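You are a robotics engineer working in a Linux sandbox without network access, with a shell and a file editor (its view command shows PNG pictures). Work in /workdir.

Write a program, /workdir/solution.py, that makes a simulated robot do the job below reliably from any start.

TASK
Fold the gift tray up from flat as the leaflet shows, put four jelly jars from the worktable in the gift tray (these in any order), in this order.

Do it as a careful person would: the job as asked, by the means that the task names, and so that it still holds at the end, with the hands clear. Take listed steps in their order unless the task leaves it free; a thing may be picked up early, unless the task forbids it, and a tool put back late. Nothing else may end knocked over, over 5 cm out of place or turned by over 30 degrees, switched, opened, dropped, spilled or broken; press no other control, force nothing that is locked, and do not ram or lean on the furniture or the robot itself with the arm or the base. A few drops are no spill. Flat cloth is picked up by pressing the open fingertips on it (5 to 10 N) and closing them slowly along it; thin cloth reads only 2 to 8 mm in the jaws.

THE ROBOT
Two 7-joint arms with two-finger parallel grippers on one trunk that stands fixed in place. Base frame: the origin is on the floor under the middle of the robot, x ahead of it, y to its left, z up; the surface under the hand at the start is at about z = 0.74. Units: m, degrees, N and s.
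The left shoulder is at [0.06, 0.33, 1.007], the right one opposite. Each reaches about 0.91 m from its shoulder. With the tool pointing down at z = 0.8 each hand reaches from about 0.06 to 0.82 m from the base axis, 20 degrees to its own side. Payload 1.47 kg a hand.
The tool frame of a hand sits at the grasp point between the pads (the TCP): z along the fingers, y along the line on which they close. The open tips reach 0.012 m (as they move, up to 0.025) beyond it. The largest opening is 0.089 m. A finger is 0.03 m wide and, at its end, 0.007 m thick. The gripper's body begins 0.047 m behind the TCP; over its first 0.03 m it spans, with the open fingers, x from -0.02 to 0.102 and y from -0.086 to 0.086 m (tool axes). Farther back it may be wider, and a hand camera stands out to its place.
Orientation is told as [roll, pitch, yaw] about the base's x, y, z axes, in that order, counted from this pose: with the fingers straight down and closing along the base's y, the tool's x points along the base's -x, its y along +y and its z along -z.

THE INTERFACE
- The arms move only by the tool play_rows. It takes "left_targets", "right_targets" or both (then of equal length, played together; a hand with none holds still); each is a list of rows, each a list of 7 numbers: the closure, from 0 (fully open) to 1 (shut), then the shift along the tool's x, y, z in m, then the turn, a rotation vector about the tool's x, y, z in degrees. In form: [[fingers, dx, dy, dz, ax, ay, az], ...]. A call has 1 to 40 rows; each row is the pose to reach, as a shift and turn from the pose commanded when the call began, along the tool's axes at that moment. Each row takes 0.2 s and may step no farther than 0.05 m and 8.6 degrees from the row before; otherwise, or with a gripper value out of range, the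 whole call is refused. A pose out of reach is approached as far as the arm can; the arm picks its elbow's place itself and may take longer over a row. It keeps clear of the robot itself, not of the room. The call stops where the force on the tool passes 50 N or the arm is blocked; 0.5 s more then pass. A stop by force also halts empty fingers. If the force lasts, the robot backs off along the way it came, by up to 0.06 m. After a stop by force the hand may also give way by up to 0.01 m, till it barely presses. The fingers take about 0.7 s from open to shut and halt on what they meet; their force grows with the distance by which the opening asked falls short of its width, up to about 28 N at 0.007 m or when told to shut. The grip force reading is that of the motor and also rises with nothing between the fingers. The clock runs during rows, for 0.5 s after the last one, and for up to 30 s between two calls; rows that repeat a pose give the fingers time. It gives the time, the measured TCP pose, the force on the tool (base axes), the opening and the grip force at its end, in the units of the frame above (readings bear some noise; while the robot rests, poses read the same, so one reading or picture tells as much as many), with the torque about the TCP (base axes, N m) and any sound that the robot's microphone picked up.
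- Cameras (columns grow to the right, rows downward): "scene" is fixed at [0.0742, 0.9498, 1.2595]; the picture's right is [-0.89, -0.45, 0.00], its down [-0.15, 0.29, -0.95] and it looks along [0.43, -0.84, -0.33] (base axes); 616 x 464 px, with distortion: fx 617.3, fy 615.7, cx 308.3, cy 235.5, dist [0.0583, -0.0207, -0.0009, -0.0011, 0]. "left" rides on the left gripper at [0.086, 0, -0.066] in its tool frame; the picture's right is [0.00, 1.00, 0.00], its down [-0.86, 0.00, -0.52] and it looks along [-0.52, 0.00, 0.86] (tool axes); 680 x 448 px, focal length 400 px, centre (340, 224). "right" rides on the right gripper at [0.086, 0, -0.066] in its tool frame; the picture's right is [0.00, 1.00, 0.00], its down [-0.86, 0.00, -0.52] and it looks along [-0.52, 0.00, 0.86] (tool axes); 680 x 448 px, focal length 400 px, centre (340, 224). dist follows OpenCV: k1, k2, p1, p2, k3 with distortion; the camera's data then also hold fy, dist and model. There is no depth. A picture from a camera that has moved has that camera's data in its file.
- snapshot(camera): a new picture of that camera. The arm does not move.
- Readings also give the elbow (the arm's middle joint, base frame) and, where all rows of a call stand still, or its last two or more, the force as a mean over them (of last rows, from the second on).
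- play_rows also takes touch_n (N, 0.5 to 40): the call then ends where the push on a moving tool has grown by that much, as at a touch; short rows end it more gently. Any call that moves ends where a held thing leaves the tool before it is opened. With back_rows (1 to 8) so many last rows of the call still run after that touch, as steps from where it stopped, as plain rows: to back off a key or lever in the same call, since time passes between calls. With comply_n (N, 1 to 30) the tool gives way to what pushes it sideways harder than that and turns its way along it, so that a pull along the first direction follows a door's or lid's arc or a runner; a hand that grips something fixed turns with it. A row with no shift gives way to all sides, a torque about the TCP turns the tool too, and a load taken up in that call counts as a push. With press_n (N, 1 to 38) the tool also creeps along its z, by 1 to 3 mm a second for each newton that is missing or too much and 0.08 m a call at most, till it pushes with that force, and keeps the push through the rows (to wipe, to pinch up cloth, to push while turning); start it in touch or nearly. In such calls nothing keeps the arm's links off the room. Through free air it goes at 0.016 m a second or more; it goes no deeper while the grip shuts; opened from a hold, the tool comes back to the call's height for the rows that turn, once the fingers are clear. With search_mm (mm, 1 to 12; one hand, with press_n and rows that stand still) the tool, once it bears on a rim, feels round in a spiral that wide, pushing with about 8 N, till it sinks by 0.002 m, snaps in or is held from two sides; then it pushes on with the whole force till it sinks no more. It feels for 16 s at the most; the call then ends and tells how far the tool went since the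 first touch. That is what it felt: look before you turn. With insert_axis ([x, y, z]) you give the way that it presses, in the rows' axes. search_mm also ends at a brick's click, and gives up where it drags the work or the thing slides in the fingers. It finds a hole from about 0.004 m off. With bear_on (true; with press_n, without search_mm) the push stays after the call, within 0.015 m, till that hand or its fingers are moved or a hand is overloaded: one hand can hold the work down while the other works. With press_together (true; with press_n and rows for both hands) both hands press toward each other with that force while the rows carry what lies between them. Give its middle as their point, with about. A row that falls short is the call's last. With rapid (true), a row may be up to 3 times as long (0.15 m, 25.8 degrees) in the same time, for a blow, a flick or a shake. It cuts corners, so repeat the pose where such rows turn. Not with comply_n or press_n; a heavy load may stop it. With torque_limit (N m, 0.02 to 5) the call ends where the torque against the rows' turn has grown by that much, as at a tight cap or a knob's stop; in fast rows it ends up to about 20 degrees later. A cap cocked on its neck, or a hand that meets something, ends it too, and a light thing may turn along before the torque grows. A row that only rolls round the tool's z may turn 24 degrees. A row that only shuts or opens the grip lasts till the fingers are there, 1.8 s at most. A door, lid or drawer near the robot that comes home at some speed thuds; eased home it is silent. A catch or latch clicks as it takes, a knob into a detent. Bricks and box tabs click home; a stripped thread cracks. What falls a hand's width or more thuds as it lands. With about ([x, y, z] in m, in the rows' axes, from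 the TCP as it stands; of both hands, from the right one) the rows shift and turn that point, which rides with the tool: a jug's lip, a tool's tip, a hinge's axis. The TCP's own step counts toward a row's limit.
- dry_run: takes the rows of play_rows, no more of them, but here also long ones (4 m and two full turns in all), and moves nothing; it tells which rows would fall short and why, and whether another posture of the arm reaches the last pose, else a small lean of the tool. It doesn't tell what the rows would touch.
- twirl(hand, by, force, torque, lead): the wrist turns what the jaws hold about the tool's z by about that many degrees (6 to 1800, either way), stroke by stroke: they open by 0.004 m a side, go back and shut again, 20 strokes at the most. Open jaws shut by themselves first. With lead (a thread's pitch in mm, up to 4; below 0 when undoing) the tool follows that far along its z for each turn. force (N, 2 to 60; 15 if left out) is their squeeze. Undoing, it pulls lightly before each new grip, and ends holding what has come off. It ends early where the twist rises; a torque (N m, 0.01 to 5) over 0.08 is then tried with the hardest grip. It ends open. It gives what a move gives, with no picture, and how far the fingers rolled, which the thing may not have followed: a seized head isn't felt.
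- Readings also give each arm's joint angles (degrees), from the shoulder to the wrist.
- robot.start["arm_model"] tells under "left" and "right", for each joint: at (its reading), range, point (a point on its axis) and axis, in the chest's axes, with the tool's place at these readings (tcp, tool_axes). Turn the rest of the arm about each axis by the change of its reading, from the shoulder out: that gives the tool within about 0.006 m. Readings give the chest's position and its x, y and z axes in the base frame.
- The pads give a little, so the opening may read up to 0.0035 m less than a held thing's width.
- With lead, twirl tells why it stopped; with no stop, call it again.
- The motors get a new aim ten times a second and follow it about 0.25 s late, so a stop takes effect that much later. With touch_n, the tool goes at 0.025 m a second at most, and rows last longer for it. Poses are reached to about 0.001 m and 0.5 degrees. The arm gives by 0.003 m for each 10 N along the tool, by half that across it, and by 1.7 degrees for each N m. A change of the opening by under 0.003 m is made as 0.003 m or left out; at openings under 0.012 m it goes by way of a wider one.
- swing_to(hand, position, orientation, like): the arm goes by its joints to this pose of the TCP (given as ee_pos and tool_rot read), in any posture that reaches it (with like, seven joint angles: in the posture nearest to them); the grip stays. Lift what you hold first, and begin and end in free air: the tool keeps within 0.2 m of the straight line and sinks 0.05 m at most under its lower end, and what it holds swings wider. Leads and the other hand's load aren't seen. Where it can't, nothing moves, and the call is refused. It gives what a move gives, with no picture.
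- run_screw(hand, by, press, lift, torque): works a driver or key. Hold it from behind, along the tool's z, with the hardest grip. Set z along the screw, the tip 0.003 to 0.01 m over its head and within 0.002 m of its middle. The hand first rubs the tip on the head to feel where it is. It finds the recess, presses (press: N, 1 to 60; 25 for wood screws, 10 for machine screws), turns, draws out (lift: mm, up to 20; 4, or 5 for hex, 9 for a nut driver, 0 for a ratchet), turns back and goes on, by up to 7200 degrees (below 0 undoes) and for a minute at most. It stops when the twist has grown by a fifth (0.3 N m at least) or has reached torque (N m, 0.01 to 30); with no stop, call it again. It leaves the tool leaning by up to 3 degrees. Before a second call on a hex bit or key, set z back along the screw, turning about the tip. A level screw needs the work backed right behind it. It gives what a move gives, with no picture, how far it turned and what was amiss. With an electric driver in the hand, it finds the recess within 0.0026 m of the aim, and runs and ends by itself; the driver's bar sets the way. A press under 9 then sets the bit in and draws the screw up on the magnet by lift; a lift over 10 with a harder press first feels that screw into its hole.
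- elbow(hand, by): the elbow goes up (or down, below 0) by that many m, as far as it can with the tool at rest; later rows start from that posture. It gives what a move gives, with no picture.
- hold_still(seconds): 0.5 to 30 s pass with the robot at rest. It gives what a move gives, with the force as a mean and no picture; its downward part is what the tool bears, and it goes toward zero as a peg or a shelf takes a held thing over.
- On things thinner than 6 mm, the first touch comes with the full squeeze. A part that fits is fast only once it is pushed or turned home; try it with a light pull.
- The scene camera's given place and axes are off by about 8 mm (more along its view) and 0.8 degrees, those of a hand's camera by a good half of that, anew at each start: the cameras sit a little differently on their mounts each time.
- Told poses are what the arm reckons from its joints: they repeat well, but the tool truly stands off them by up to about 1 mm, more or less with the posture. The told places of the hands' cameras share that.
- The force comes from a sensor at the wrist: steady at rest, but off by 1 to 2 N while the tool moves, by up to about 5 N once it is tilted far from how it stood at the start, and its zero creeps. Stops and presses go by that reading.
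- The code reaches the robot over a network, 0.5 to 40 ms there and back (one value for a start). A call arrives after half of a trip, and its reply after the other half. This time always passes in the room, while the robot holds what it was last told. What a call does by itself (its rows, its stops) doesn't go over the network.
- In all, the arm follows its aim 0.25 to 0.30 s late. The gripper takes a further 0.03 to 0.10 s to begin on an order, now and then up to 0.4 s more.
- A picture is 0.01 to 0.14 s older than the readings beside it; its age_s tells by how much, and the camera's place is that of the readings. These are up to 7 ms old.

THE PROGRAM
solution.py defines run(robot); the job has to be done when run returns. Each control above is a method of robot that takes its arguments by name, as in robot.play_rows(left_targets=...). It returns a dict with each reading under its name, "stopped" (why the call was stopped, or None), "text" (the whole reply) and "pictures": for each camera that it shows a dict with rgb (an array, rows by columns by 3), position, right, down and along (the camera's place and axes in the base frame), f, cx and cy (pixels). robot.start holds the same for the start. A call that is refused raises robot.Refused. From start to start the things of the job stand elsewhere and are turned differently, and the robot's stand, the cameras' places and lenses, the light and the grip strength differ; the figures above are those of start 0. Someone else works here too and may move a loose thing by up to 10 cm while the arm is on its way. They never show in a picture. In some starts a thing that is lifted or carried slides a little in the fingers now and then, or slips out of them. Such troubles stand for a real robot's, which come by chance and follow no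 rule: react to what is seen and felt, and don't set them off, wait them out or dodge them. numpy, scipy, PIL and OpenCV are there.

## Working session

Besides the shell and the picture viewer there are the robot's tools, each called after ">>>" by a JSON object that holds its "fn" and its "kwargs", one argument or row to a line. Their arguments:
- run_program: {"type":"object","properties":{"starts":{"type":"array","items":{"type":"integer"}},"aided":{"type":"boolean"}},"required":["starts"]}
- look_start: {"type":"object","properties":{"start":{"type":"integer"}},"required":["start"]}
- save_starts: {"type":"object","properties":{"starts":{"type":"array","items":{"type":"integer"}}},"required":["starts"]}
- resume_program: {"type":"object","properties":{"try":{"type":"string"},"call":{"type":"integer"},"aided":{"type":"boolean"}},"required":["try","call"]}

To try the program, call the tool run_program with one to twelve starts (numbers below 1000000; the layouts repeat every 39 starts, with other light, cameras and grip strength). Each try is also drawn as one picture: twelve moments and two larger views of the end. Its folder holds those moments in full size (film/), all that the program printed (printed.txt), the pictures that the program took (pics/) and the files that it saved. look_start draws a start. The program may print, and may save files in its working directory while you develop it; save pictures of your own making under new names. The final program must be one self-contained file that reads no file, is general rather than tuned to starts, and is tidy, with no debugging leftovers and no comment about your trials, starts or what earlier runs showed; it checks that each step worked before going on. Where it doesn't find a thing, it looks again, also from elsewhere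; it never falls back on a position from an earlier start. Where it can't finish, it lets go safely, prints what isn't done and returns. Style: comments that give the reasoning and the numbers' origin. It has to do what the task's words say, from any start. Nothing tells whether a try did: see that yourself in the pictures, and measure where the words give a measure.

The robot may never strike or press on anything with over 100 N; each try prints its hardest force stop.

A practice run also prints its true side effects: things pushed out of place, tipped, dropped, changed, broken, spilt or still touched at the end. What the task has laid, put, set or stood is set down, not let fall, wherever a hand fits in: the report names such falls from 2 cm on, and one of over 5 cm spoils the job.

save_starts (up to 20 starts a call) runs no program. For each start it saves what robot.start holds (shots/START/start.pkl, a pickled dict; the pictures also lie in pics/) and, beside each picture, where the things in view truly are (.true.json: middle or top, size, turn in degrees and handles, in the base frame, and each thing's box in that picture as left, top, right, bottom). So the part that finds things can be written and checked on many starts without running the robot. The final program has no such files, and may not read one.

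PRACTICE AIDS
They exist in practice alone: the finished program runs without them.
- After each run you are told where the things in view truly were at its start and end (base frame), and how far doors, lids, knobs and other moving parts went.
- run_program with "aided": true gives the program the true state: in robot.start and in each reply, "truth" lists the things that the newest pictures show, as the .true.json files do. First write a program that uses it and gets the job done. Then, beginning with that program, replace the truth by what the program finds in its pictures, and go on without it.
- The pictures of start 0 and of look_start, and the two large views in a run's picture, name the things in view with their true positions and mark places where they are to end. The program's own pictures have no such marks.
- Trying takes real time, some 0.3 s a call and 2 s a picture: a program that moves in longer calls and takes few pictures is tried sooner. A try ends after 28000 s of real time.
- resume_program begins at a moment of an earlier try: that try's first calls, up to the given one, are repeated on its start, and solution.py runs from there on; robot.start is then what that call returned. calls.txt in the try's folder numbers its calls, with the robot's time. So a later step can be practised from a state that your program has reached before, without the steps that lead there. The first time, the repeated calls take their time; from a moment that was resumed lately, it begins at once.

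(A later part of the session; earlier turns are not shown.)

View /workdir/dev/a.png

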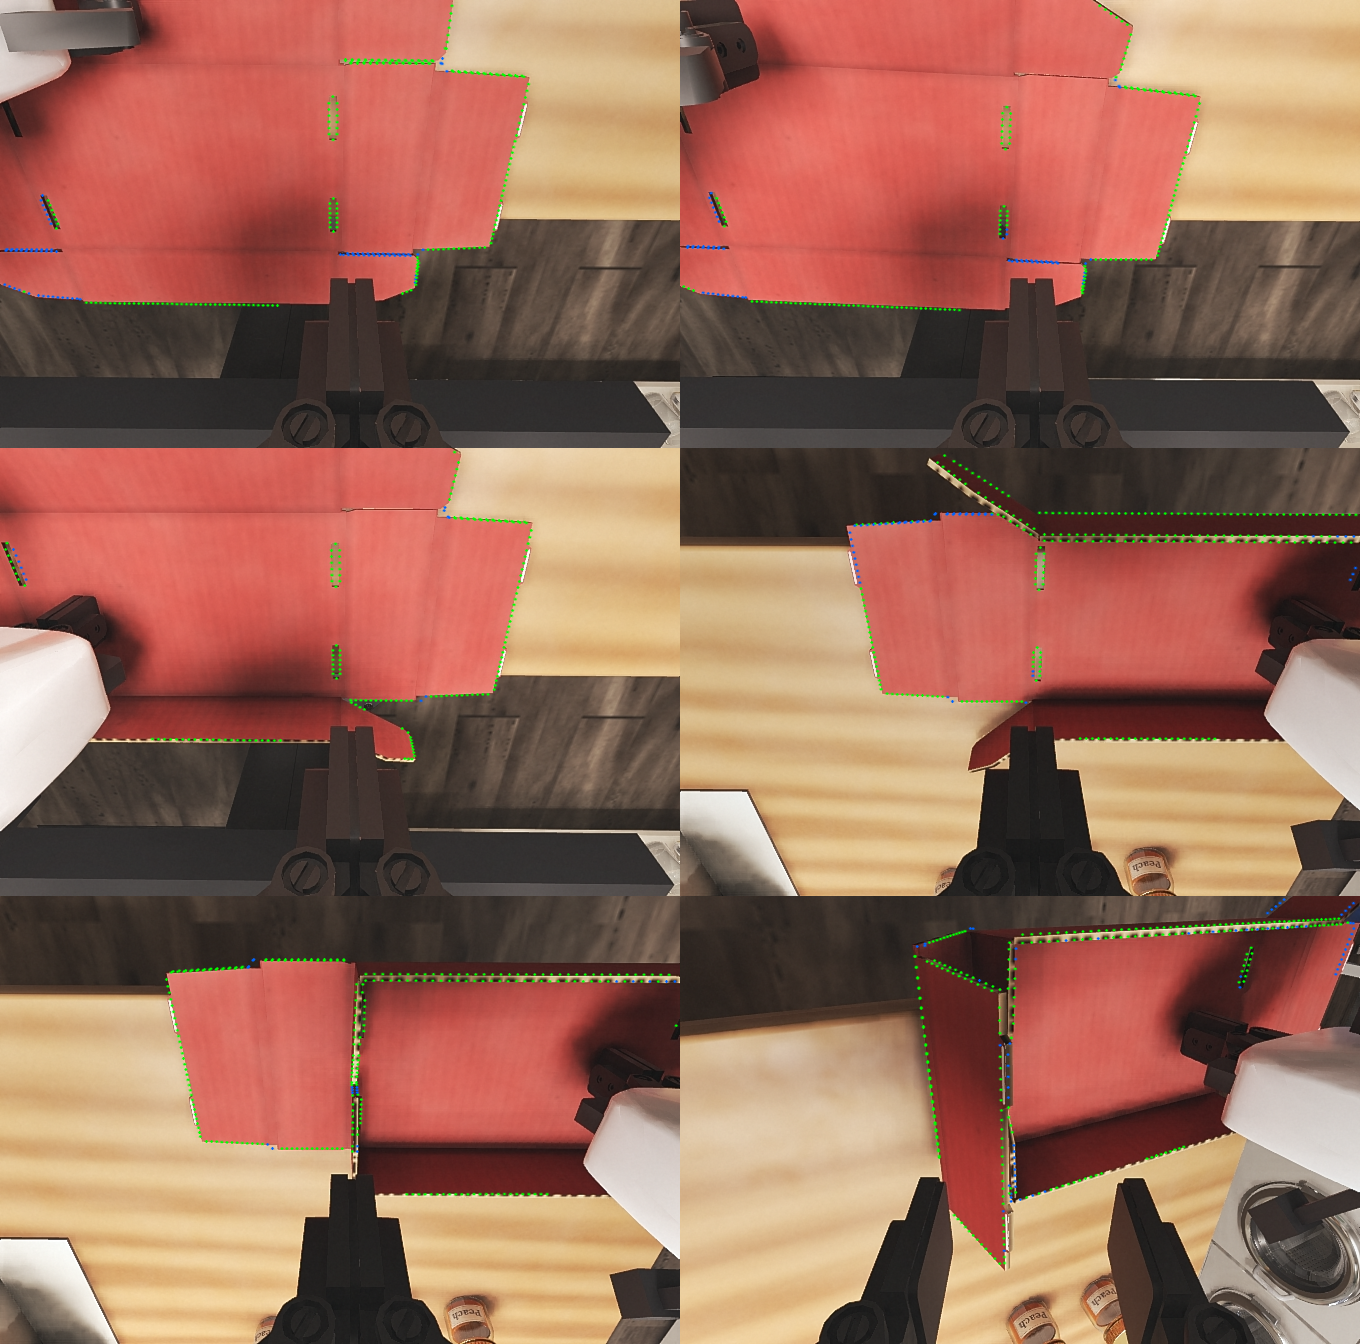

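```bash
cd /workdir && ls dev runs && cat dev/mk.sh && cat dev/lib.py
```

```text
dev:
a.png
e1.py
e10.py
e11.py
e12.py
e13.py
e14.py
e15.py
e2.py
e3.py
e4.py
e5.py
e6.py
e7.py
e8.py
e9.py
geo.py
kin.py
ld.py
lib.py
m0.png
m1.png
m2.png
m3.png
mk.sh
mont.py
p1.py
r1.py
st.py
summ.py
t1.py
top.py
tr.py
vis.py
vt.py

runs:
003_start0
004_start0
005_start0
006_start0
007_start0
008_start0
009_start0
010_start0
011_start0
012_start0
013_start0
014_start0
015_start0
016_start0
017_start0
018_start0
019_start0
020_start0
021_start0
022_start0
023_start0
024_start0
025_start0
#!/bin/bash
cd /workdir; cat dev/lib.py > solution.py; for f in "$@"; do cat dev/$f.py >> solution.py; done; python3 -m py_compile solution.py
import numpy as np, cv2, json
from scipy.spatial.transform import Rotation as Rot
np.set_printoptions(precision=4, suppress=True, linewidth=200)
DOWN = np.diag([-1.0, 1.0, -1.0])
def rot(axis, deg):
    a = np.eye(3)['xyz'.index(axis)] if isinstance(axis, str) else np.asarray(axis, float)/np.linalg.norm(axis)
    return Rot.from_rotvec(np.radians(deg)*a).as_matrix()
def from_rpy(rpy): return Rot.from_euler('xyz', rpy, degrees=True).as_matrix() @ DOWN
def to_rpy(R): return Rot.from_matrix(R @ DOWN).as_euler('xyz', degrees=True)
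def V(*a): return np.array(a, float)
def axes(z, x):
    z = np.asarray(z, float)/np.linalg.norm(z); x = np.asarray(x, float); x = x - z*(x@z); x /= np.linalg.norm(x)
    return np.c_[x, np.cross(z, x), z]
class Bot:
    def __init__(s, robot):
        s.r = robot; s.last = robot.start; s.cmd = {}; s.truth = {}
        for h in ('left', 'right'):
            s.cmd[h] = [*s.meas(h), float(np.clip(1 - s.last[h+'_opening']/0.0888, 0, 1))]
        s.note(robot.start)
    def note(s, rep):
        if 'left_ee_pos' in rep: s.last = rep
        t = rep.get('truth')
        if t:
            if isinstance(t, dict): t = t['things']
            s.things = t
            for x in t: s.truth[x['name']] = x
        return rep
    def meas(s, h): return np.array(s.last[h+'_ee_pos']), from_rpy(s.last[h+'_tool_rot'])
    def force(s, h): return np.array(s.last[h+'_ft_force'])
    def dense(s, h, way, step, turn):
        p0, R0, g0 = s.cmd[h]; out = []
        for w in way:
            p, R, g = [a if a is not None else b for a, b in zip((list(w)+[None]*3)[:3], (p0, R0, g0))]
            p = np.asarray(p, float); rv = Rot.from_matrix(R0.T@R).as_rotvec()
            n = max(1, int(np.ceil(max(np.linalg.norm(p-p0)/step, np.degrees(np.linalg.norm(rv))/turn)-1e-6)))
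            for k in range(1, n+1):
                out.append((p0+(p-p0)*k/n, R0@Rot.from_rotvec(rv*k/n).as_matrix(), g))
            p0, R0, g0 = p, R, g
        return out
    def rows(s, h, ps):
        p0, R0, _ = s.cmd[h]
        return [[float(g), *map(float, R0.T@(p-p0)), *map(float, Rot.from_matrix(R0.T@R).as_rotvec(degrees=True))] for p, R, g in ps]
    def go(s, left=None, right=None, step=0.04, turn=8.0, **kw):
        ps = {h: s.dense(h, w, step, turn) for h, w in (('left', left), ('right', right)) if w is not None}
        n = max(map(len, ps.values()))
        for h in ps: ps[h] += [ps[h][-1]]*(n-len(ps[h]))
        for i in range(0, n, 40):
            rep = s.note(s.r.play_rows(**{h+'_targets': s.rows(h, ps[h][i:i+40]) for h in ps}, **kw))
            for h in ps:
                s.cmd[h] = list(ps[h][i:i+40][-1])
                mp, mR = s.meas(h)
                odd = [k for k in rep if k.startswith(h+' hand')]
                if odd: print('  SHORT', odd, mp-s.cmd[h][0])
                elif not rep['stopped'] and 'press_n' not in kw and np.linalg.norm(mp-s.cmd[h][0]) > 0.008: print('  OFF', h, mp-s.cmd[h][0], s.force(h), [k for k in rep if ' ' in k and '_' not in k][2:])
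                if rep['stopped'] or 'press_n' in kw or odd or np.linalg.norm(s.force(h)) < 2.5 and np.linalg.norm(mp-s.cmd[h][0]) > 0.004:
                    s.cmd[h][:2] = mp, mR
            if rep['stopped']:
                print('  stop:', rep['stopped'][11:75]) if 'as much as was asked' not in rep['stopped'] else None; break
        return rep
    def mv(s, h, *way, **kw): return s.go(**{h: list(way)}, **kw)
    def snap(s, cam): return s.note(s.r.snapshot(camera=cam))['pictures'][cam]
    def show(s, tag, hs=('left', 'right')):
        print(tag, ' | '.join(f"{h[0]} p{s.meas(h)[0]} F{s.force(h)} o{s.last[h+'_opening']}" for h in hs))
    def angles(s):
        return ' '.join(f"{''.join(w[0] for w in n.split()[2:])}={t['now']:.0f}" for n, t in sorted(s.truth.items()) if 'now' in t)
```

```bash
cd /workdir && cat dev/tr.py dev/st.py dev/p1.py dev/r1.py
```

```text
ZT = 0.74; OPEN = 0.0888
def tiplen(g): return 0.0246-0.0544+np.sqrt(0.055**2-(OPEN*(1-g)/2-0.0085)**2)
def yaw(a): return rot('z', a)@DOWN
def cs(a): return np.cos(np.radians(a)), np.sin(np.radians(a))
class Tray:
    def __init__(s, b): s.b = b; s.update()
    def update(s):
        g = s.b.truth['gift tray']; s.c = V(*g['centre'][:2], ZT)
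        s.th = (g['yaw']+90+90) % 180-90
        s.R = rot('z', s.th)
    def P(s, x, y, z): return s.c + s.R@V(x, y, z)
    def tip(s, x, y, z, R=DOWN, g=1, off=(0,0,0)):
        Rw = s.R@R
        return (s.P(x, y, z) - Rw@(V(0, 0, tiplen(g))+V(*off)), Rw, g)
    def tell(s, tag):
        g = s.b.truth['gift tray']; print(tag, g['centre'], g['yaw'], g['tilt'], s.b.angles())
STILL = [(None,)]*3
def hold(b, T, h, x, y, R, g, N, z=0.003):
    b.mv(h, T.tip(x, y, z+0.002, R, g))
    b.mv(h, *STILL, press_n=3)
    p0 = b.meas(h)[0]
    b.mv(h, *STILL, press_n=N, bear_on=True)
    for k in range(1):
        F = b.force(h); d = V(F[0], F[1], 0)/2500 - (b.meas(h)[0]-p0)*V(1,1,0)*0
        b.mv(h, (b.cmd[h][0]+d,), *STILL[:2], press_n=N, bear_on=True)
        print('hold', F, '->', b.force(h), (b.meas(h)[0]-p0)*1000)
def up(b, h, z=0.075):
    p = b.meas(h)[0].copy(); p[2] = ZT+z+0.0246; b.mv(h, (p,))
FRONT=0.42
Z=V(0,0,1); EX=V(1,0,0); EY=V(0,1,0)
def sync(b,h): b.cmd[h][:2]=b.meas(h)
def release(b,h,z=0.08):
    p,R,g=b.cmd[h]
    b.note(b.r.play_rows(**{h+'_targets':[[g,0,0,-d,0,0,0] for d in (0.01,0.02,0.035)]})); sync(b,h)
    up(b,h,z)
def flap(T, H, e, L, a, lean, R0, d=0.014):
    c,s_=cs(a); out=c*e+s_*Z; under=s_*e-c*Z
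    R=rot(np.cross(Z,e),lean)@R0
    H=H+0.0015*Z+0.0015*under
    p=H+L*out+d*R[:,2] if a<90-lean else H+(L-d)*out
    return T.tip(*p,R,1,off=(-0.015*np.sign(R0[:,0]@e),0,0))
def sweep(f,a0,a1,step=6): return [f(x) for x in np.linspace(a0,a1,2+int(abs(a1-a0)/step))[1:]]
def shift(p,d): return (p[0]+V(*d),p[1],p[2])
def turn(b,h,a0,a1,p=None,g=None):
    p0=b.cmd[h][0]; p=p0 if p is None else p; n=int(abs(a1-a0)/45)+1
    b.mv(h,*[(p0+(p-p0)*k/n,yaw(a0+(a1-a0)*k/n),g) for k in range(1,n+1)])
def log(b,tag,h):
    g=b.truth['gift tray']; print(tag, b.force(h), g['centre'], g['yaw'], b.angles())
def ear_pose(T,sx,sy,phi,R0,wall=85,z=0.02,r=0.047):
    cw,sw=cs(wall); upw=V(sx*cw,0,sw); inw=V(-sx*sw,0,cw)
    c,s_=cs(phi); d=c*sy*EY+s_*inw; n=s_*sy*EY-c*inw
    pts=[R0@V(x,y,0) for x,y in [(.015,.0065),(-.015,.0065),(.015,-.0065),(-.015,-.0065),(.008,.0125),(-.008,.0125),(.008,-.0125),(-.008,-.0125)]]
    sup=max(-p@n for p in pts)
    p=V(sx*0.0664,sy*0.105,0.0015)+0.035*upw+r*d+(sup+0.0015)*n
    return T.tip(p[0],p[1],z,R0,1)
def elog(b,tag,h,s='r'):
    g=b.truth['gift tray']; A=dict(x.split('=') for x in b.angles().split())
    print(tag, b.force(h), g['centre'][:2], g['yaw'], ' '.join(f'{k}={A.get(k)}' for k in ('fw','bw',s+'fe',s+'be',s+'ow',s+'wt',s+'iw')), b.last.get('sound') or '')
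def pad(T,x,sy,u,z,lean,o,R0,which=1,d=0.0):
    """tip edge of the outer (which=1) / inner (-1) pad face at (x, sy*u, z); d = how far up the pad"""
    e=sy*EY; R=rot(np.cross(Z,e),lean)@R0; g=1-o/OPEN
    return T.tip(x,sy*u,z,R,g,off=(0,which*o/2*np.sign(R0[:,1]@e),-d))
def raise_end(T,sy,xs,a,R0):
    lean=np.interp(a,[0,90],[45,25]); x=xs*np.clip((45-a)/25,0,1); c,s_=cs(a); o=np.interp(a,[30,80],[OPEN,0.05])
    if a<=92:
        k=np.clip((a-(90-lean)+3)/6,0,1); L=0.109-0.012*k
        return pad(T,x,sy,0.1082+L*c+0.0015*s_,0.0015+L*s_-0.0015*c,lean,o,R0,d=0.012*(1-k))
    return pad(T,x,sy,0.1073+0.044*c+0.0015*s_,0.0546+0.044*s_-0.0015*c,lean,o,R0)
import pickle
LOOKS=[]
class Job:
    def __init__(s,robot):
        s.b=Bot(robot); s.r=robot; s.b.snap('scene'); s.T=Tray(s.b); s.yaw={'left':0,'right':0}; s.front=FRONT
    def shot(s,cam,tag):
        pic=s.b.snap(cam); LOOKS.append(dict(tag=tag,cam=cam,pic=pic,truth=dict(s.b.truth),things=s.b.things,last={k:v for k,v in s.b.last.items() if k not in('pictures','truth')}))
    def update(s):
        s.b.snap('scene'); s.T.update()
    def park(s,h,a=None,g=1):
        b=s.b; sy=1 if h=='left' else -1
        if b.meas(h)[0][2]<ZT+0.1: up(b,h,0.09)
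        p=V(s.front+0.03,s.T.c[1]+sy*0.26,ZT+0.2)
        b.mv(h,(p,yaw(s.yaw[h]),g))
        if a is not None: turn(b,h,s.yaw[h],a); s.yaw[h]=a
    def look(s,h,tag):
        sy=1 if h=='left' else -1; R=yaw(s.yaw[h])
        s.b.mv(h,s.T.tip(0.02*np.sign(R[0,0]),sy*0.11,0.16,R,1)); s.shot(h,tag); s.update()
    def hold(s,h,x,y,g=1,N=35):
        R=yaw(s.yaw[h]); s.b.mv(h,s.T.tip(x,y,0.08,R,g)); hold(s.b,s.T,h,x,y,R,g,N)
    def drag(s,h,goal,tol=0.005,atol=1.5):
        b,T=s.b,s.T; R=yaw(s.yaw[h])
        for k in range(6):
            s.update(); T.tell('drag')
            if abs(T.c[0]-goal[0])<tol and abs(T.c[1]-goal[1])<0.03 and abs(T.th)<atol: break
            b.mv(h, T.tip(0.015,0,0.075,R,0), T.tip(0.015,0,0.004,R,0))
            b.mv(h, *STILL, press_n=8)
            T.c=goal.copy(); T.R=np.eye(3)
            p=T.tip(0.015,0,0.003,R,0); p[0][2]=b.cmd[h][0][2]
            b.mv(h, p, step=0.006, turn=2, press_n=8); release(b,h,0.07)
    def crease_back(s):
        b,T=s.b,s.T; R=yaw(180)
        s.hold('left',0.092,0.06,0,25); s.look('right','pinned')
        f=lambda a: flap(T,V(0.0664,-0.085,0),-EX,0.186,a,35-a*0.3,R)
        p=f(-3); b.mv('right',shift(p,(-0.015,0,0.08)),shift(p,(-0.015,0,0)),p)
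        b.mv('right',*sweep(f,-3,62,4),step=0.02); s.r.hold_still(seconds=10)
        b.mv('right',*sweep(f,62,25,4),step=0.02)
        p=f(25); b.mv('right',shift(p,(-0.02,0,0)),shift(p,(-0.03,0,0.04)))
        release(b,'left',0.05); s.look('right','creased')
    def wall(s,sx):
        b,T=s.b,s.T; R=yaw(s.yaw['right']); s.look('right','prewall')
        f=lambda a: flap(T,V(sx*0.0664,-0.06,0),sx*EX,0.0535,a,max(0,40-a*0.4) if sx<0 else 0,R)
        a0=-10 if sx<0 else 22; p=f(a0)
        b.mv('right',shift(p,(sx*0.015,0,0.08)),shift(p,(sx*0.015,0,0)),p)
        b.mv('right',*sweep(f,a0,100)); s.shot('right','wall100'); s.update()
        b.mv('right',*sweep(f,100,135)); cmd=135
        def felt():
            p,Rm=b.meas('right'); q=T.R.T@(p+Rm@V(-0.015*np.sign(R[0,0]*sx),0,tiplen(1))-T.c)
            u,z=sx*q[0]-0.0664,q[2]-0.0015; return np.degrees(np.arctan2(z,u)+np.arcsin(0.0015/np.hypot(u,z)))
        for k in range(6):
            miss=150-felt()
            if miss<0.7: break
            new=cmd+min(10,miss*1.3); b.mv('right',*sweep(f,cmd,new,3)); cmd=new
        elog(b,'over %.0f felt %.1f'%(cmd,felt()),'right'); s.shot('right','wall150')
        b.note(s.r.hold_still(seconds=25)); elog(b,'held','right')
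        b.mv('right',*sweep(f,cmd,75)); up(b,'right',0.09); s.look('right','wallrest'); elog(b,'rest','right')
    def ear(s,h,sx):
        b,T=s.b,s.T; sy=1 if h=='left' else -1; R=yaw(s.yaw[h])
        f=lambda a: ear_pose(T,sx,sy,a,R,wall=88)
        p=f(-40); b.mv(h,shift(p,(0,0,0.06)),p); b.mv(h,*sweep(f,-40,150,8)); s.shot(h,'ear150')
        b.note(s.r.hold_still(seconds=20))
        b.mv(h,*sweep(f,150,75,8)); up(b,h,0.08); s.look(h,'ear'); elog(b,'ear',h,h[0])
    def end(s,h):
        b,T=s.b,s.T; sy=1 if h=='left' else -1; R0=yaw(s.yaw[h]); s.look(h,'preend')
        xs=(s.front-0.023-T.P(0,sy*0.217,0)[0]); print('overhang',xs+0.023+0.06)
        f=lambda a: raise_end(T,sy,xs,a,R0)
        p=f(-3); b.mv(h,shift(p,(0,sy*0.015,0.08)),shift(p,(0,sy*0.015,0.03))); b.mv(h,shift(p,(0,sy*0.015,0)),p,touch_n=8); last=-3
        for a in (92,130,160,180):
            b.mv(h,*sweep(f,last,a,4)); last=a; s.shot(h,'raise'); elog(b,a,h,h[0])
        b.note(s.r.hold_still(seconds=15))
        b.mv(h,*sweep(f,last,92,6)); p=f(92); b.mv(h,shift(p,(0,sy*0.05,0.02)))
        s.shot(h,'raised'); s.update(); elog(b,'rest',h,h[0])
    def roll(s,h):
        b,T=s.b,s.T; sy=1 if h=='left' else -1; R0=yaw(s.yaw[h])
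        def upper(u,z,lean,o): return pad(T,0,sy,u,z,lean,o,R0,which=-1)
        def lower(u,z,lean,o): return pad(T,0,sy,u,z,lean,o,R0,which=1)
        b.mv(h,upper(0.165,0.088,45,0.055))
        def do(tag,*ps):
            b.go(**{h:list(ps)},step=0.008,turn=4,rapid=False); s.shot(h,'roll'); elog(b,tag+' %.4f %.0f %s'%(b.last[h+'_opening'],b.last[h+'_finger_force'],'click' in b.last['text']),h,h[0])
        do('b',upper(0.125,0.088,45,0.055),upper(0.10,0.089,45,0.055),upper(0.086,0.084,45,0.055),upper(0.075,0.074,45,0.055))
        do('c',lower(0.114,0.036,34,0.051))
        do('d',lower(0.114,0.036,22,0.047))
        do('e',lower(0.114,0.036,10,0.043))
        do('f',lower(0.114,0.034,0,0.040))
        do('g',lower(0.113,0.024,0,0.036))
        do('h',lower(0.112,0.016,0,0.030))
        do('i',lower(0.111,0.015,0,0.022))
        do('j',lower(0.1105,0.015,0,0.015))
        do('k',lower(0.110,0.015,0,0.009),(None,))
        do('l',(None,None,1),(None,))
        do('open',(None,None,0.7),(None,)); up(b,h,0.09); s.look(h,'rolled'); elog(b,'rest',h,h[0])
def run(robot):
    j=Job(robot); b=j.b
    try:
        b.go(left=[(V(0.45,0.2,0.95),yaw(90)),(V(0.5,0.15,0.92),yaw(180))], right=[(None,yaw(-90),1),(V(0.42,-0.25,0.92),yaw(-180),1)]); j.yaw=dict(left=180,right=-180)
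        j.drag('left',V(FRONT+0.036,0,ZT)); j.crease_back()
        j.hold('left',0,0.065); j.wall(-1); j.park('right',0); j.wall(1)
        j.ear('right',1); j.ear('right',-1)
        j.park('right'); release(b,'left'); j.drag('left',V(FRONT+0.028,0,ZT),0.004,1.2); j.hold('left',0.005,0.06)
        j.end('right'); j.roll('right')
    finally: pickle.dump(LOOKS,open('looks.pkl','wb'))
```

```bash
cd /workdir && cat dev/vis.py dev/vt.py dev/t1.py
```

```text
from scipy.optimize import least_squares
from scipy.ndimage import map_coordinates
D=dict(card=0.003,hx=0.0664,wx=0.1198,wy=0.1065,ey=0.105,hy=0.1082,top=0.1613,inn=0.168,tip=0.217,ow=0.067,iw0=0.063,iw1=0.060,
       e0=0.116,e1x=0.1125,e1y=0.1435,e2x=0.100,e3y=0.166,e3x=0.0715,e4x=0.0685,e4y=0.163,s0=0.099,s1=0.104,sa=0.021,sb=0.048)
def rotvec(v):
    a=np.linalg.norm(v)
    if a<1e-12: return np.eye(3)
    x,y,z=v/a; K=np.array([[0,-z,y],[z,0,-x],[-y,x,0]])
    return np.eye(3)+np.sin(a)*K+(1-np.cos(a))*K@K
def blank():
    """name -> (parent, hinge point, direction, outline, creased sides)"""
    d=D; P={'base':(None,None,None,[(d['hx'],-d['hy']),(d['hx'],d['hy']),(-d['hx'],d['hy']),(-d['hx'],-d['hy'])],(0,1,2,3))}
    for sx in (-1,1):
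        P['wall',sx]=('base',(sx*d['hx'],0),(sx,0),[(sx*x,y) for x,y in [(d['hx'],d['wy']),(d['hx'],-d['wy']),(d['wx'],-d['wy']),(d['wx'],d['wy'])]],(0,1,3))
        for sy in (-1,1):
            o=[(d['e4x'],d['ey']),(d['e0'],d['ey']),(d['e1x'],d['e1y']),(d['e2x'],d['e3y']),(d['e3x'],d['e3y']),(d['e4x'],d['e4y'])]
            P['ear',sx,sy]=(('wall',sx),(0,sy*d['ey']),(0,sy),[(sx*x,sy*y) for x,y in o],(0,))
    for sy in (-1,1):
        parent='base'
        for name,y0,y1,w0,w1 in (('outer',d['hy'],d['top'],d['ow'],d['ow']),('top',d['top'],d['inn'],d['ow'],d['ow']),('inner',d['inn'],d['tip'],d['iw0'],d['iw1'])):
            P[name,sy]=(parent,(0,sy*y0),(0,sy),[(-w0,sy*y0),(w0,sy*y0),(w1,sy*y1),(-w1,sy*y1)],(0,) if name=='inner' else (0,2)); parent=(name,sy)
    return P
def prepare():
    global PANELS,SAMPLES,PLANES
    PANELS=blank(); SAMPLES={}; PLANES={}
    for name,(_,_,_,outline,creased) in PANELS.items():
        a=np.array(outline,float); b=np.roll(a,-1,0); t=(b-a)/np.linalg.norm(b-a,axis=1)[:,None]
        n=np.c_[t[:,1],-t[:,0],0*t[:,0]]; n*=np.sign(np.sum(n[:,:2]*(a-a.mean(0)),1))[:,None]
        PLANES[name]=(np.r_[[[0,0,1],[0,0,-1]],n],np.r_[D['card'],0,np.sum(n[:,:2]*a,1)],np.array([1,1]+[k in creased for k in range(len(a))]))
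        sides=[(p,q,z) for p,q in zip(a,b) for z in (0,D['card'])]
        if name=='base':
            for sx in (-1,1):
                for sy in (-1,1):
                    c=np.array([(D['sa'],D['s0']),(D['sb'],D['s0']),(D['sb'],D['s1']),(D['sa'],D['s1'])])*(sx,sy)
                    sides+=[(p,q,D['card']) for p,q in zip(c,np.roll(c,-1,0))]
        pts=[]
        for p,q,z in sides:
            L=np.linalg.norm(q-p); k=COUNT.setdefault((name,len(pts)),max(1,int(L/0.004)))
            pts+=[[*(p+(q-p)*(i+1)/(k+1)),z,*(q-p)/L,0] for i in range(k)]
        SAMPLES[name]=np.array(pts)
COUNT={}
prepare()
def frames(st):
    F={}
    for name,(parent,h,e,_,_) in PANELS.items():
        if parent is None: F[name]=(rotvec(V(0,0,np.radians(st['turn']))),V(st['x'],st['y'],st['z'])); continue
        R0,t0=F[parent]; R=rotvec(np.radians(st[name])*V(e[1],-e[0],0)); c=V(*h,D['card']/2)
        F[name]=(R0@R,t0+R0@(c-R@c))
    return F
def redness(rgb):
    l=np.log(cv2.GaussianBlur(rgb.astype('f4'),(0,0),0.6)+6)
    return np.clip((l[...,0]-2*l[...,1]+l[...,2]-0.05)/0.55,0,1)
class View:
    def __init__(s,pic,hand,boxes=()):
        s.pic=pic; s.hand=hand; s.boxes=boxes; s.red=redness(pic['rgb']); s.told=(np.c_[pic['right'],pic['down'],pic['along']],np.array(pic['position'])); s.mount(np.zeros(6))
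    def mount(s,m):
        R,p=s.told; s.R=R@rotvec(m[3:]); s.p=p+R@m[:3]
    def project(s,P):
        q=(P-s.p)@s.R; z=np.maximum(q[...,2:],1e-3); xy=q[...,:2]/z; pic=s.pic
        if 'dist' in pic:
            k1,k2=pic['dist'][:2]; r2=np.minimum(np.sum(xy*xy,-1,keepdims=True),1); xy=xy*(1+k1*r2+k2*r2*r2)
        return xy*(pic['f'],pic.get('fy',pic['f']))+(pic['cx'],pic['cy'])+PIXOFF,z[...,0]
    def rays(s,uv):
        pic=s.pic; return np.c_[(uv-PIXOFF-(pic['cx'],pic['cy']))/pic['f'],np.ones(len(uv))]@s.R.T
PIXOFF=-0.5
def enter(o,d,normals,offsets):
    den=d@normals.T; den[np.abs(den)<1e-12]=1e-12; t=(offsets-normals@o)/den
    tin=np.where(den<0,t,-np.inf); side=tin.argmax(1); t0=tin.max(1)
    return np.where((t0<np.where(den>0,t,np.inf).min(1))&(t0>0),t0,np.inf),side
BOX=np.r_[np.eye(3),-np.eye(3)]
def cast(view,F,uv):
    rays=view.rays(uv); depth=np.full(len(uv),np.inf); label=np.zeros(len(uv),int)
    for name,(R,t) in F.items():
        normals,offsets,red=PLANES[name]; o=R.T@(view.p-t); d=rays@R
        z,side=enter(o,d,normals,offsets); hit=z<depth; r=red[side].copy()
        if name=='base':
            q=np.abs(o+d*np.where(hit,z,0)[:,None]); r[(q[:,0]>D['sa'])&(q[:,0]<D['sb'])&(q[:,1]>D['s0'])&(q[:,1]<D['s1'])]=0
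        depth[hit]=z[hit]; label[hit]=r[hit]
    for R,t,lo,hi in view.boxes:
        z,_=enter(R.T@(view.p-t),rays@R,BOX,np.r_[hi,-lo]); hit=z<depth; depth[hit]=z[hit]; label[hit]=-1
    return label,depth
def edge_points(F):
    return np.concatenate([np.c_[SAMPLES[n][:,:3]@R.T+t,SAMPLES[n][:,3:]@R.T] for n,(R,t) in F.items()])
def expected(view,F):
    E=edge_points(F); uv,z=view.project(E[:,:3]); t=view.project(E[:,:3]+0.001*E[:,3:])[0]-uv
    L=np.linalg.norm(t,axis=1); n=t[:,::-1]*(1,-1)/np.maximum(L,1e-9)[:,None]; H,W=view.red.shape
    i=np.flatnonzero((uv>3).all(1)&(uv<(W-4,H-4)).all(1)&(z>0.03)&(L>0.3*view.pic['f']*0.001/z))
    (la,za),(lb,zb)=cast(view,F,uv[i]+1.2*n[i]),cast(view,F,uv[i]-1.2*n[i])
    ok=(la>=0)&(lb>=0)&(la!=lb)&(np.minimum(za,zb)>z[i]-0.004); i=i[ok]
    return i,uv[i],n[i]*(la-lb)[ok,None]
def steps(view,uv,n,reach):
    s=np.arange(-reach-2,reach+2.1,0.5); P=uv[:,None]+s[:,None]*n[:,None]
    prof=map_coordinates(view.red,[P[...,1],P[...,0]],order=1,mode='nearest')
    k=len(s)-8; w=sum(prof[:,4+j:4+j+k]-prof[:,4-j:4-j+k] for j in (1,2,3,4))/4
    return s[4:-4],w
def match(view,F,reach):
    i,uv,n=expected(view,F); s,w=steps(view,uv,n,reach)
    peak=(w[:,1:-1]>=w[:,:-2])&(w[:,1:-1]>w[:,2:])
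    k=1+np.argmax(peak*np.minimum(w[:,1:-1],0.6)*(1-0.4*np.abs(s[1:-1])/reach),1); r=np.arange(len(i))
    a,b,c=w[r,k-1],w[r,k],w[r,k+1]; off=s[k]+0.25*np.clip((a-c)/np.minimum(a-2*b+c,-1e-6),-1,1)
    ok=(b>0.3)&peak[r,k-1]
    return i[ok],(uv+off[:,None]*n)[ok],n[ok],len(i)
def fit(views,st,free,mounts,calibrate=(),reaches=(16,8,4,3)):
    """free: name -> prior sigma"""
    st=dict(st); names=list(free); prior=np.array([st[k] for k in names]+[0]*6*len(calibrate),float)
    sigma=np.array([free[k] for k in names]+([0.005]*3+[0.008]*3)*len(calibrate))
    def unpack(v):
        x=prior+v*sigma; st.update(zip(names,x))
        for j,h in enumerate(calibrate): mounts[h]=x[len(names)+6*j:][:6]
        for view in views: view.mount(mounts[view.hand])
        return frames(st)
    v=(np.r_[[st[k] for k in names],[m for h in calibrate for m in mounts[h]]]-prior)/sigma
    for reach in reaches:
        F=unpack(v); M=[match(view,F,reach) for view in views]
        def residual(v):
            E=edge_points(unpack(v))[:,:3]
            return np.concatenate([np.sum((view.project(E[i])[0]-uv)*n,1) for view,(i,uv,n,_) in zip(views,M)])
        soft=max(0.6,reach/5)
        def robust(v):
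            r=residual(v); return np.r_[np.sign(r)*soft*np.sqrt(np.log1p((r/soft)**2)),v]
        v=least_squares(robust,v,method='lm',max_nfev=12*(len(v)+1),x_scale=1.0).x
    r=residual(v); good=np.abs(r)<1.5
    return st,good.sum()/max(1,sum(m[3] for m in M)),good.sum(),np.sqrt(np.mean(r[good]**2))
def hand_boxes(p,R,opening):
    o=opening/2; tip=tiplen(1-opening/OPEN); B=[]
    for lo,hi in ((o-0.002,o+0.015),(-o-0.015,-o+0.002)): B.append((R,p,V(-0.018,lo,-0.02),V(0.018,hi,tip+0.003)))
    for lo,hi in ((o-0.002,o+0.042),(-o-0.042,-o+0.002)): B.append((R,p,V(-0.02,lo,-0.06),V(0.02,hi,tip-0.033)))
    B.append((R,p,V(-0.045,-0.06,-0.3),V(0.045,0.06,-0.047)))
    return B
import pickle,sys
exec(open('dev/lib.py').read()+open('dev/tr.py').read()+open('dev/vis.py').read())
SY={'left':1,'right':-1}; SX={'front':-1,'back':1}
def truth_state(tr):
    g=tr['gift tray']; st=dict(x=g['centre'][0],y=g['centre'][1],z=0.74,turn=(g['yaw']+180)%180-90)
    for k in PANELS:
        if k!='base': st[k]=0.0
    flip=-1 if g['yaw']>0 else 1
    for n,t in tr.items():
        if 'now' not in t: continue
        w=n.split()[2:]; c=rot('z',-st['turn'])@(V(*t['pivot'])-V(st['x'],st['y'],0)); sx,sy=int(np.sign(c[0])),int(np.sign(c[1]))
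        k=('ear',sx,sy) if w[-1]=='ear' else ('top',sy) if w[-1]=='top' else (w[1],sy) if len(w)==3 else ('wall',sx)
        st[k]=t['now']
    return st
def boxes(last): return [b for h in SY for b in hand_boxes(np.array(last[h+'_ee_pos']),from_rpy(last[h+'_tool_rot']),last[h+'_opening'])]
def draw(view,st,scale=1):
    im=cv2.resize(view.pic['rgb'][...,::-1],None,fx=scale,fy=scale); i,uv,n=expected(view,frames(st)); j=set(match(view,frames(st),2)[0])
    for k,p in zip(i,uv): cv2.circle(im,tuple(np.round(((p+0.5)*scale-0.5)*8).astype(int)),6,(0,255,0) if k in j else (255,100,0),-1,cv2.LINE_AA,3)
    return im
def grid(ims,cols,out,scale=1):
    ims=[cv2.resize(i,None,fx=scale,fy=scale,interpolation=cv2.INTER_AREA) for i in ims]; ims+=[ims[0]*0]*(-len(ims)%cols)
    cv2.imwrite(out,np.vstack([np.hstack(ims[i:i+cols]) for i in range(0,len(ims),cols)]))
POSE=dict(x=0.02,y=0.02,turn=5)
exec(open('dev/vt.py').read())
import time
L=pickle.load(open('runs/024_start0/looks.pkl','rb')); mounts={'right':np.zeros(6)}; ims=[]
for l in L:
    if l['tag'] in ('roll','raise','wall100','ear150','wall150'): continue
    v=View(l['pic'],'right',boxes(l['last'])); s0=truth_state(l['truth']); t=time.time()
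    st,q,n,rms=fit([v],s0,dict(POSE,**{}) ,mounts,calibrate=('right',))
    print(l['tag'],'%.2f %d %.2f'%(q,n,rms),np.array([st[k]-s0[k] for k in POSE])*(1000,1000,1),mounts['right']*1000,'%.1fs'%(time.time()-t)); ims.append(draw(v,st))
grid([ims[i] for i in (0,1,3,5,7,9,10)][:6],2,'dev/a.png')
```

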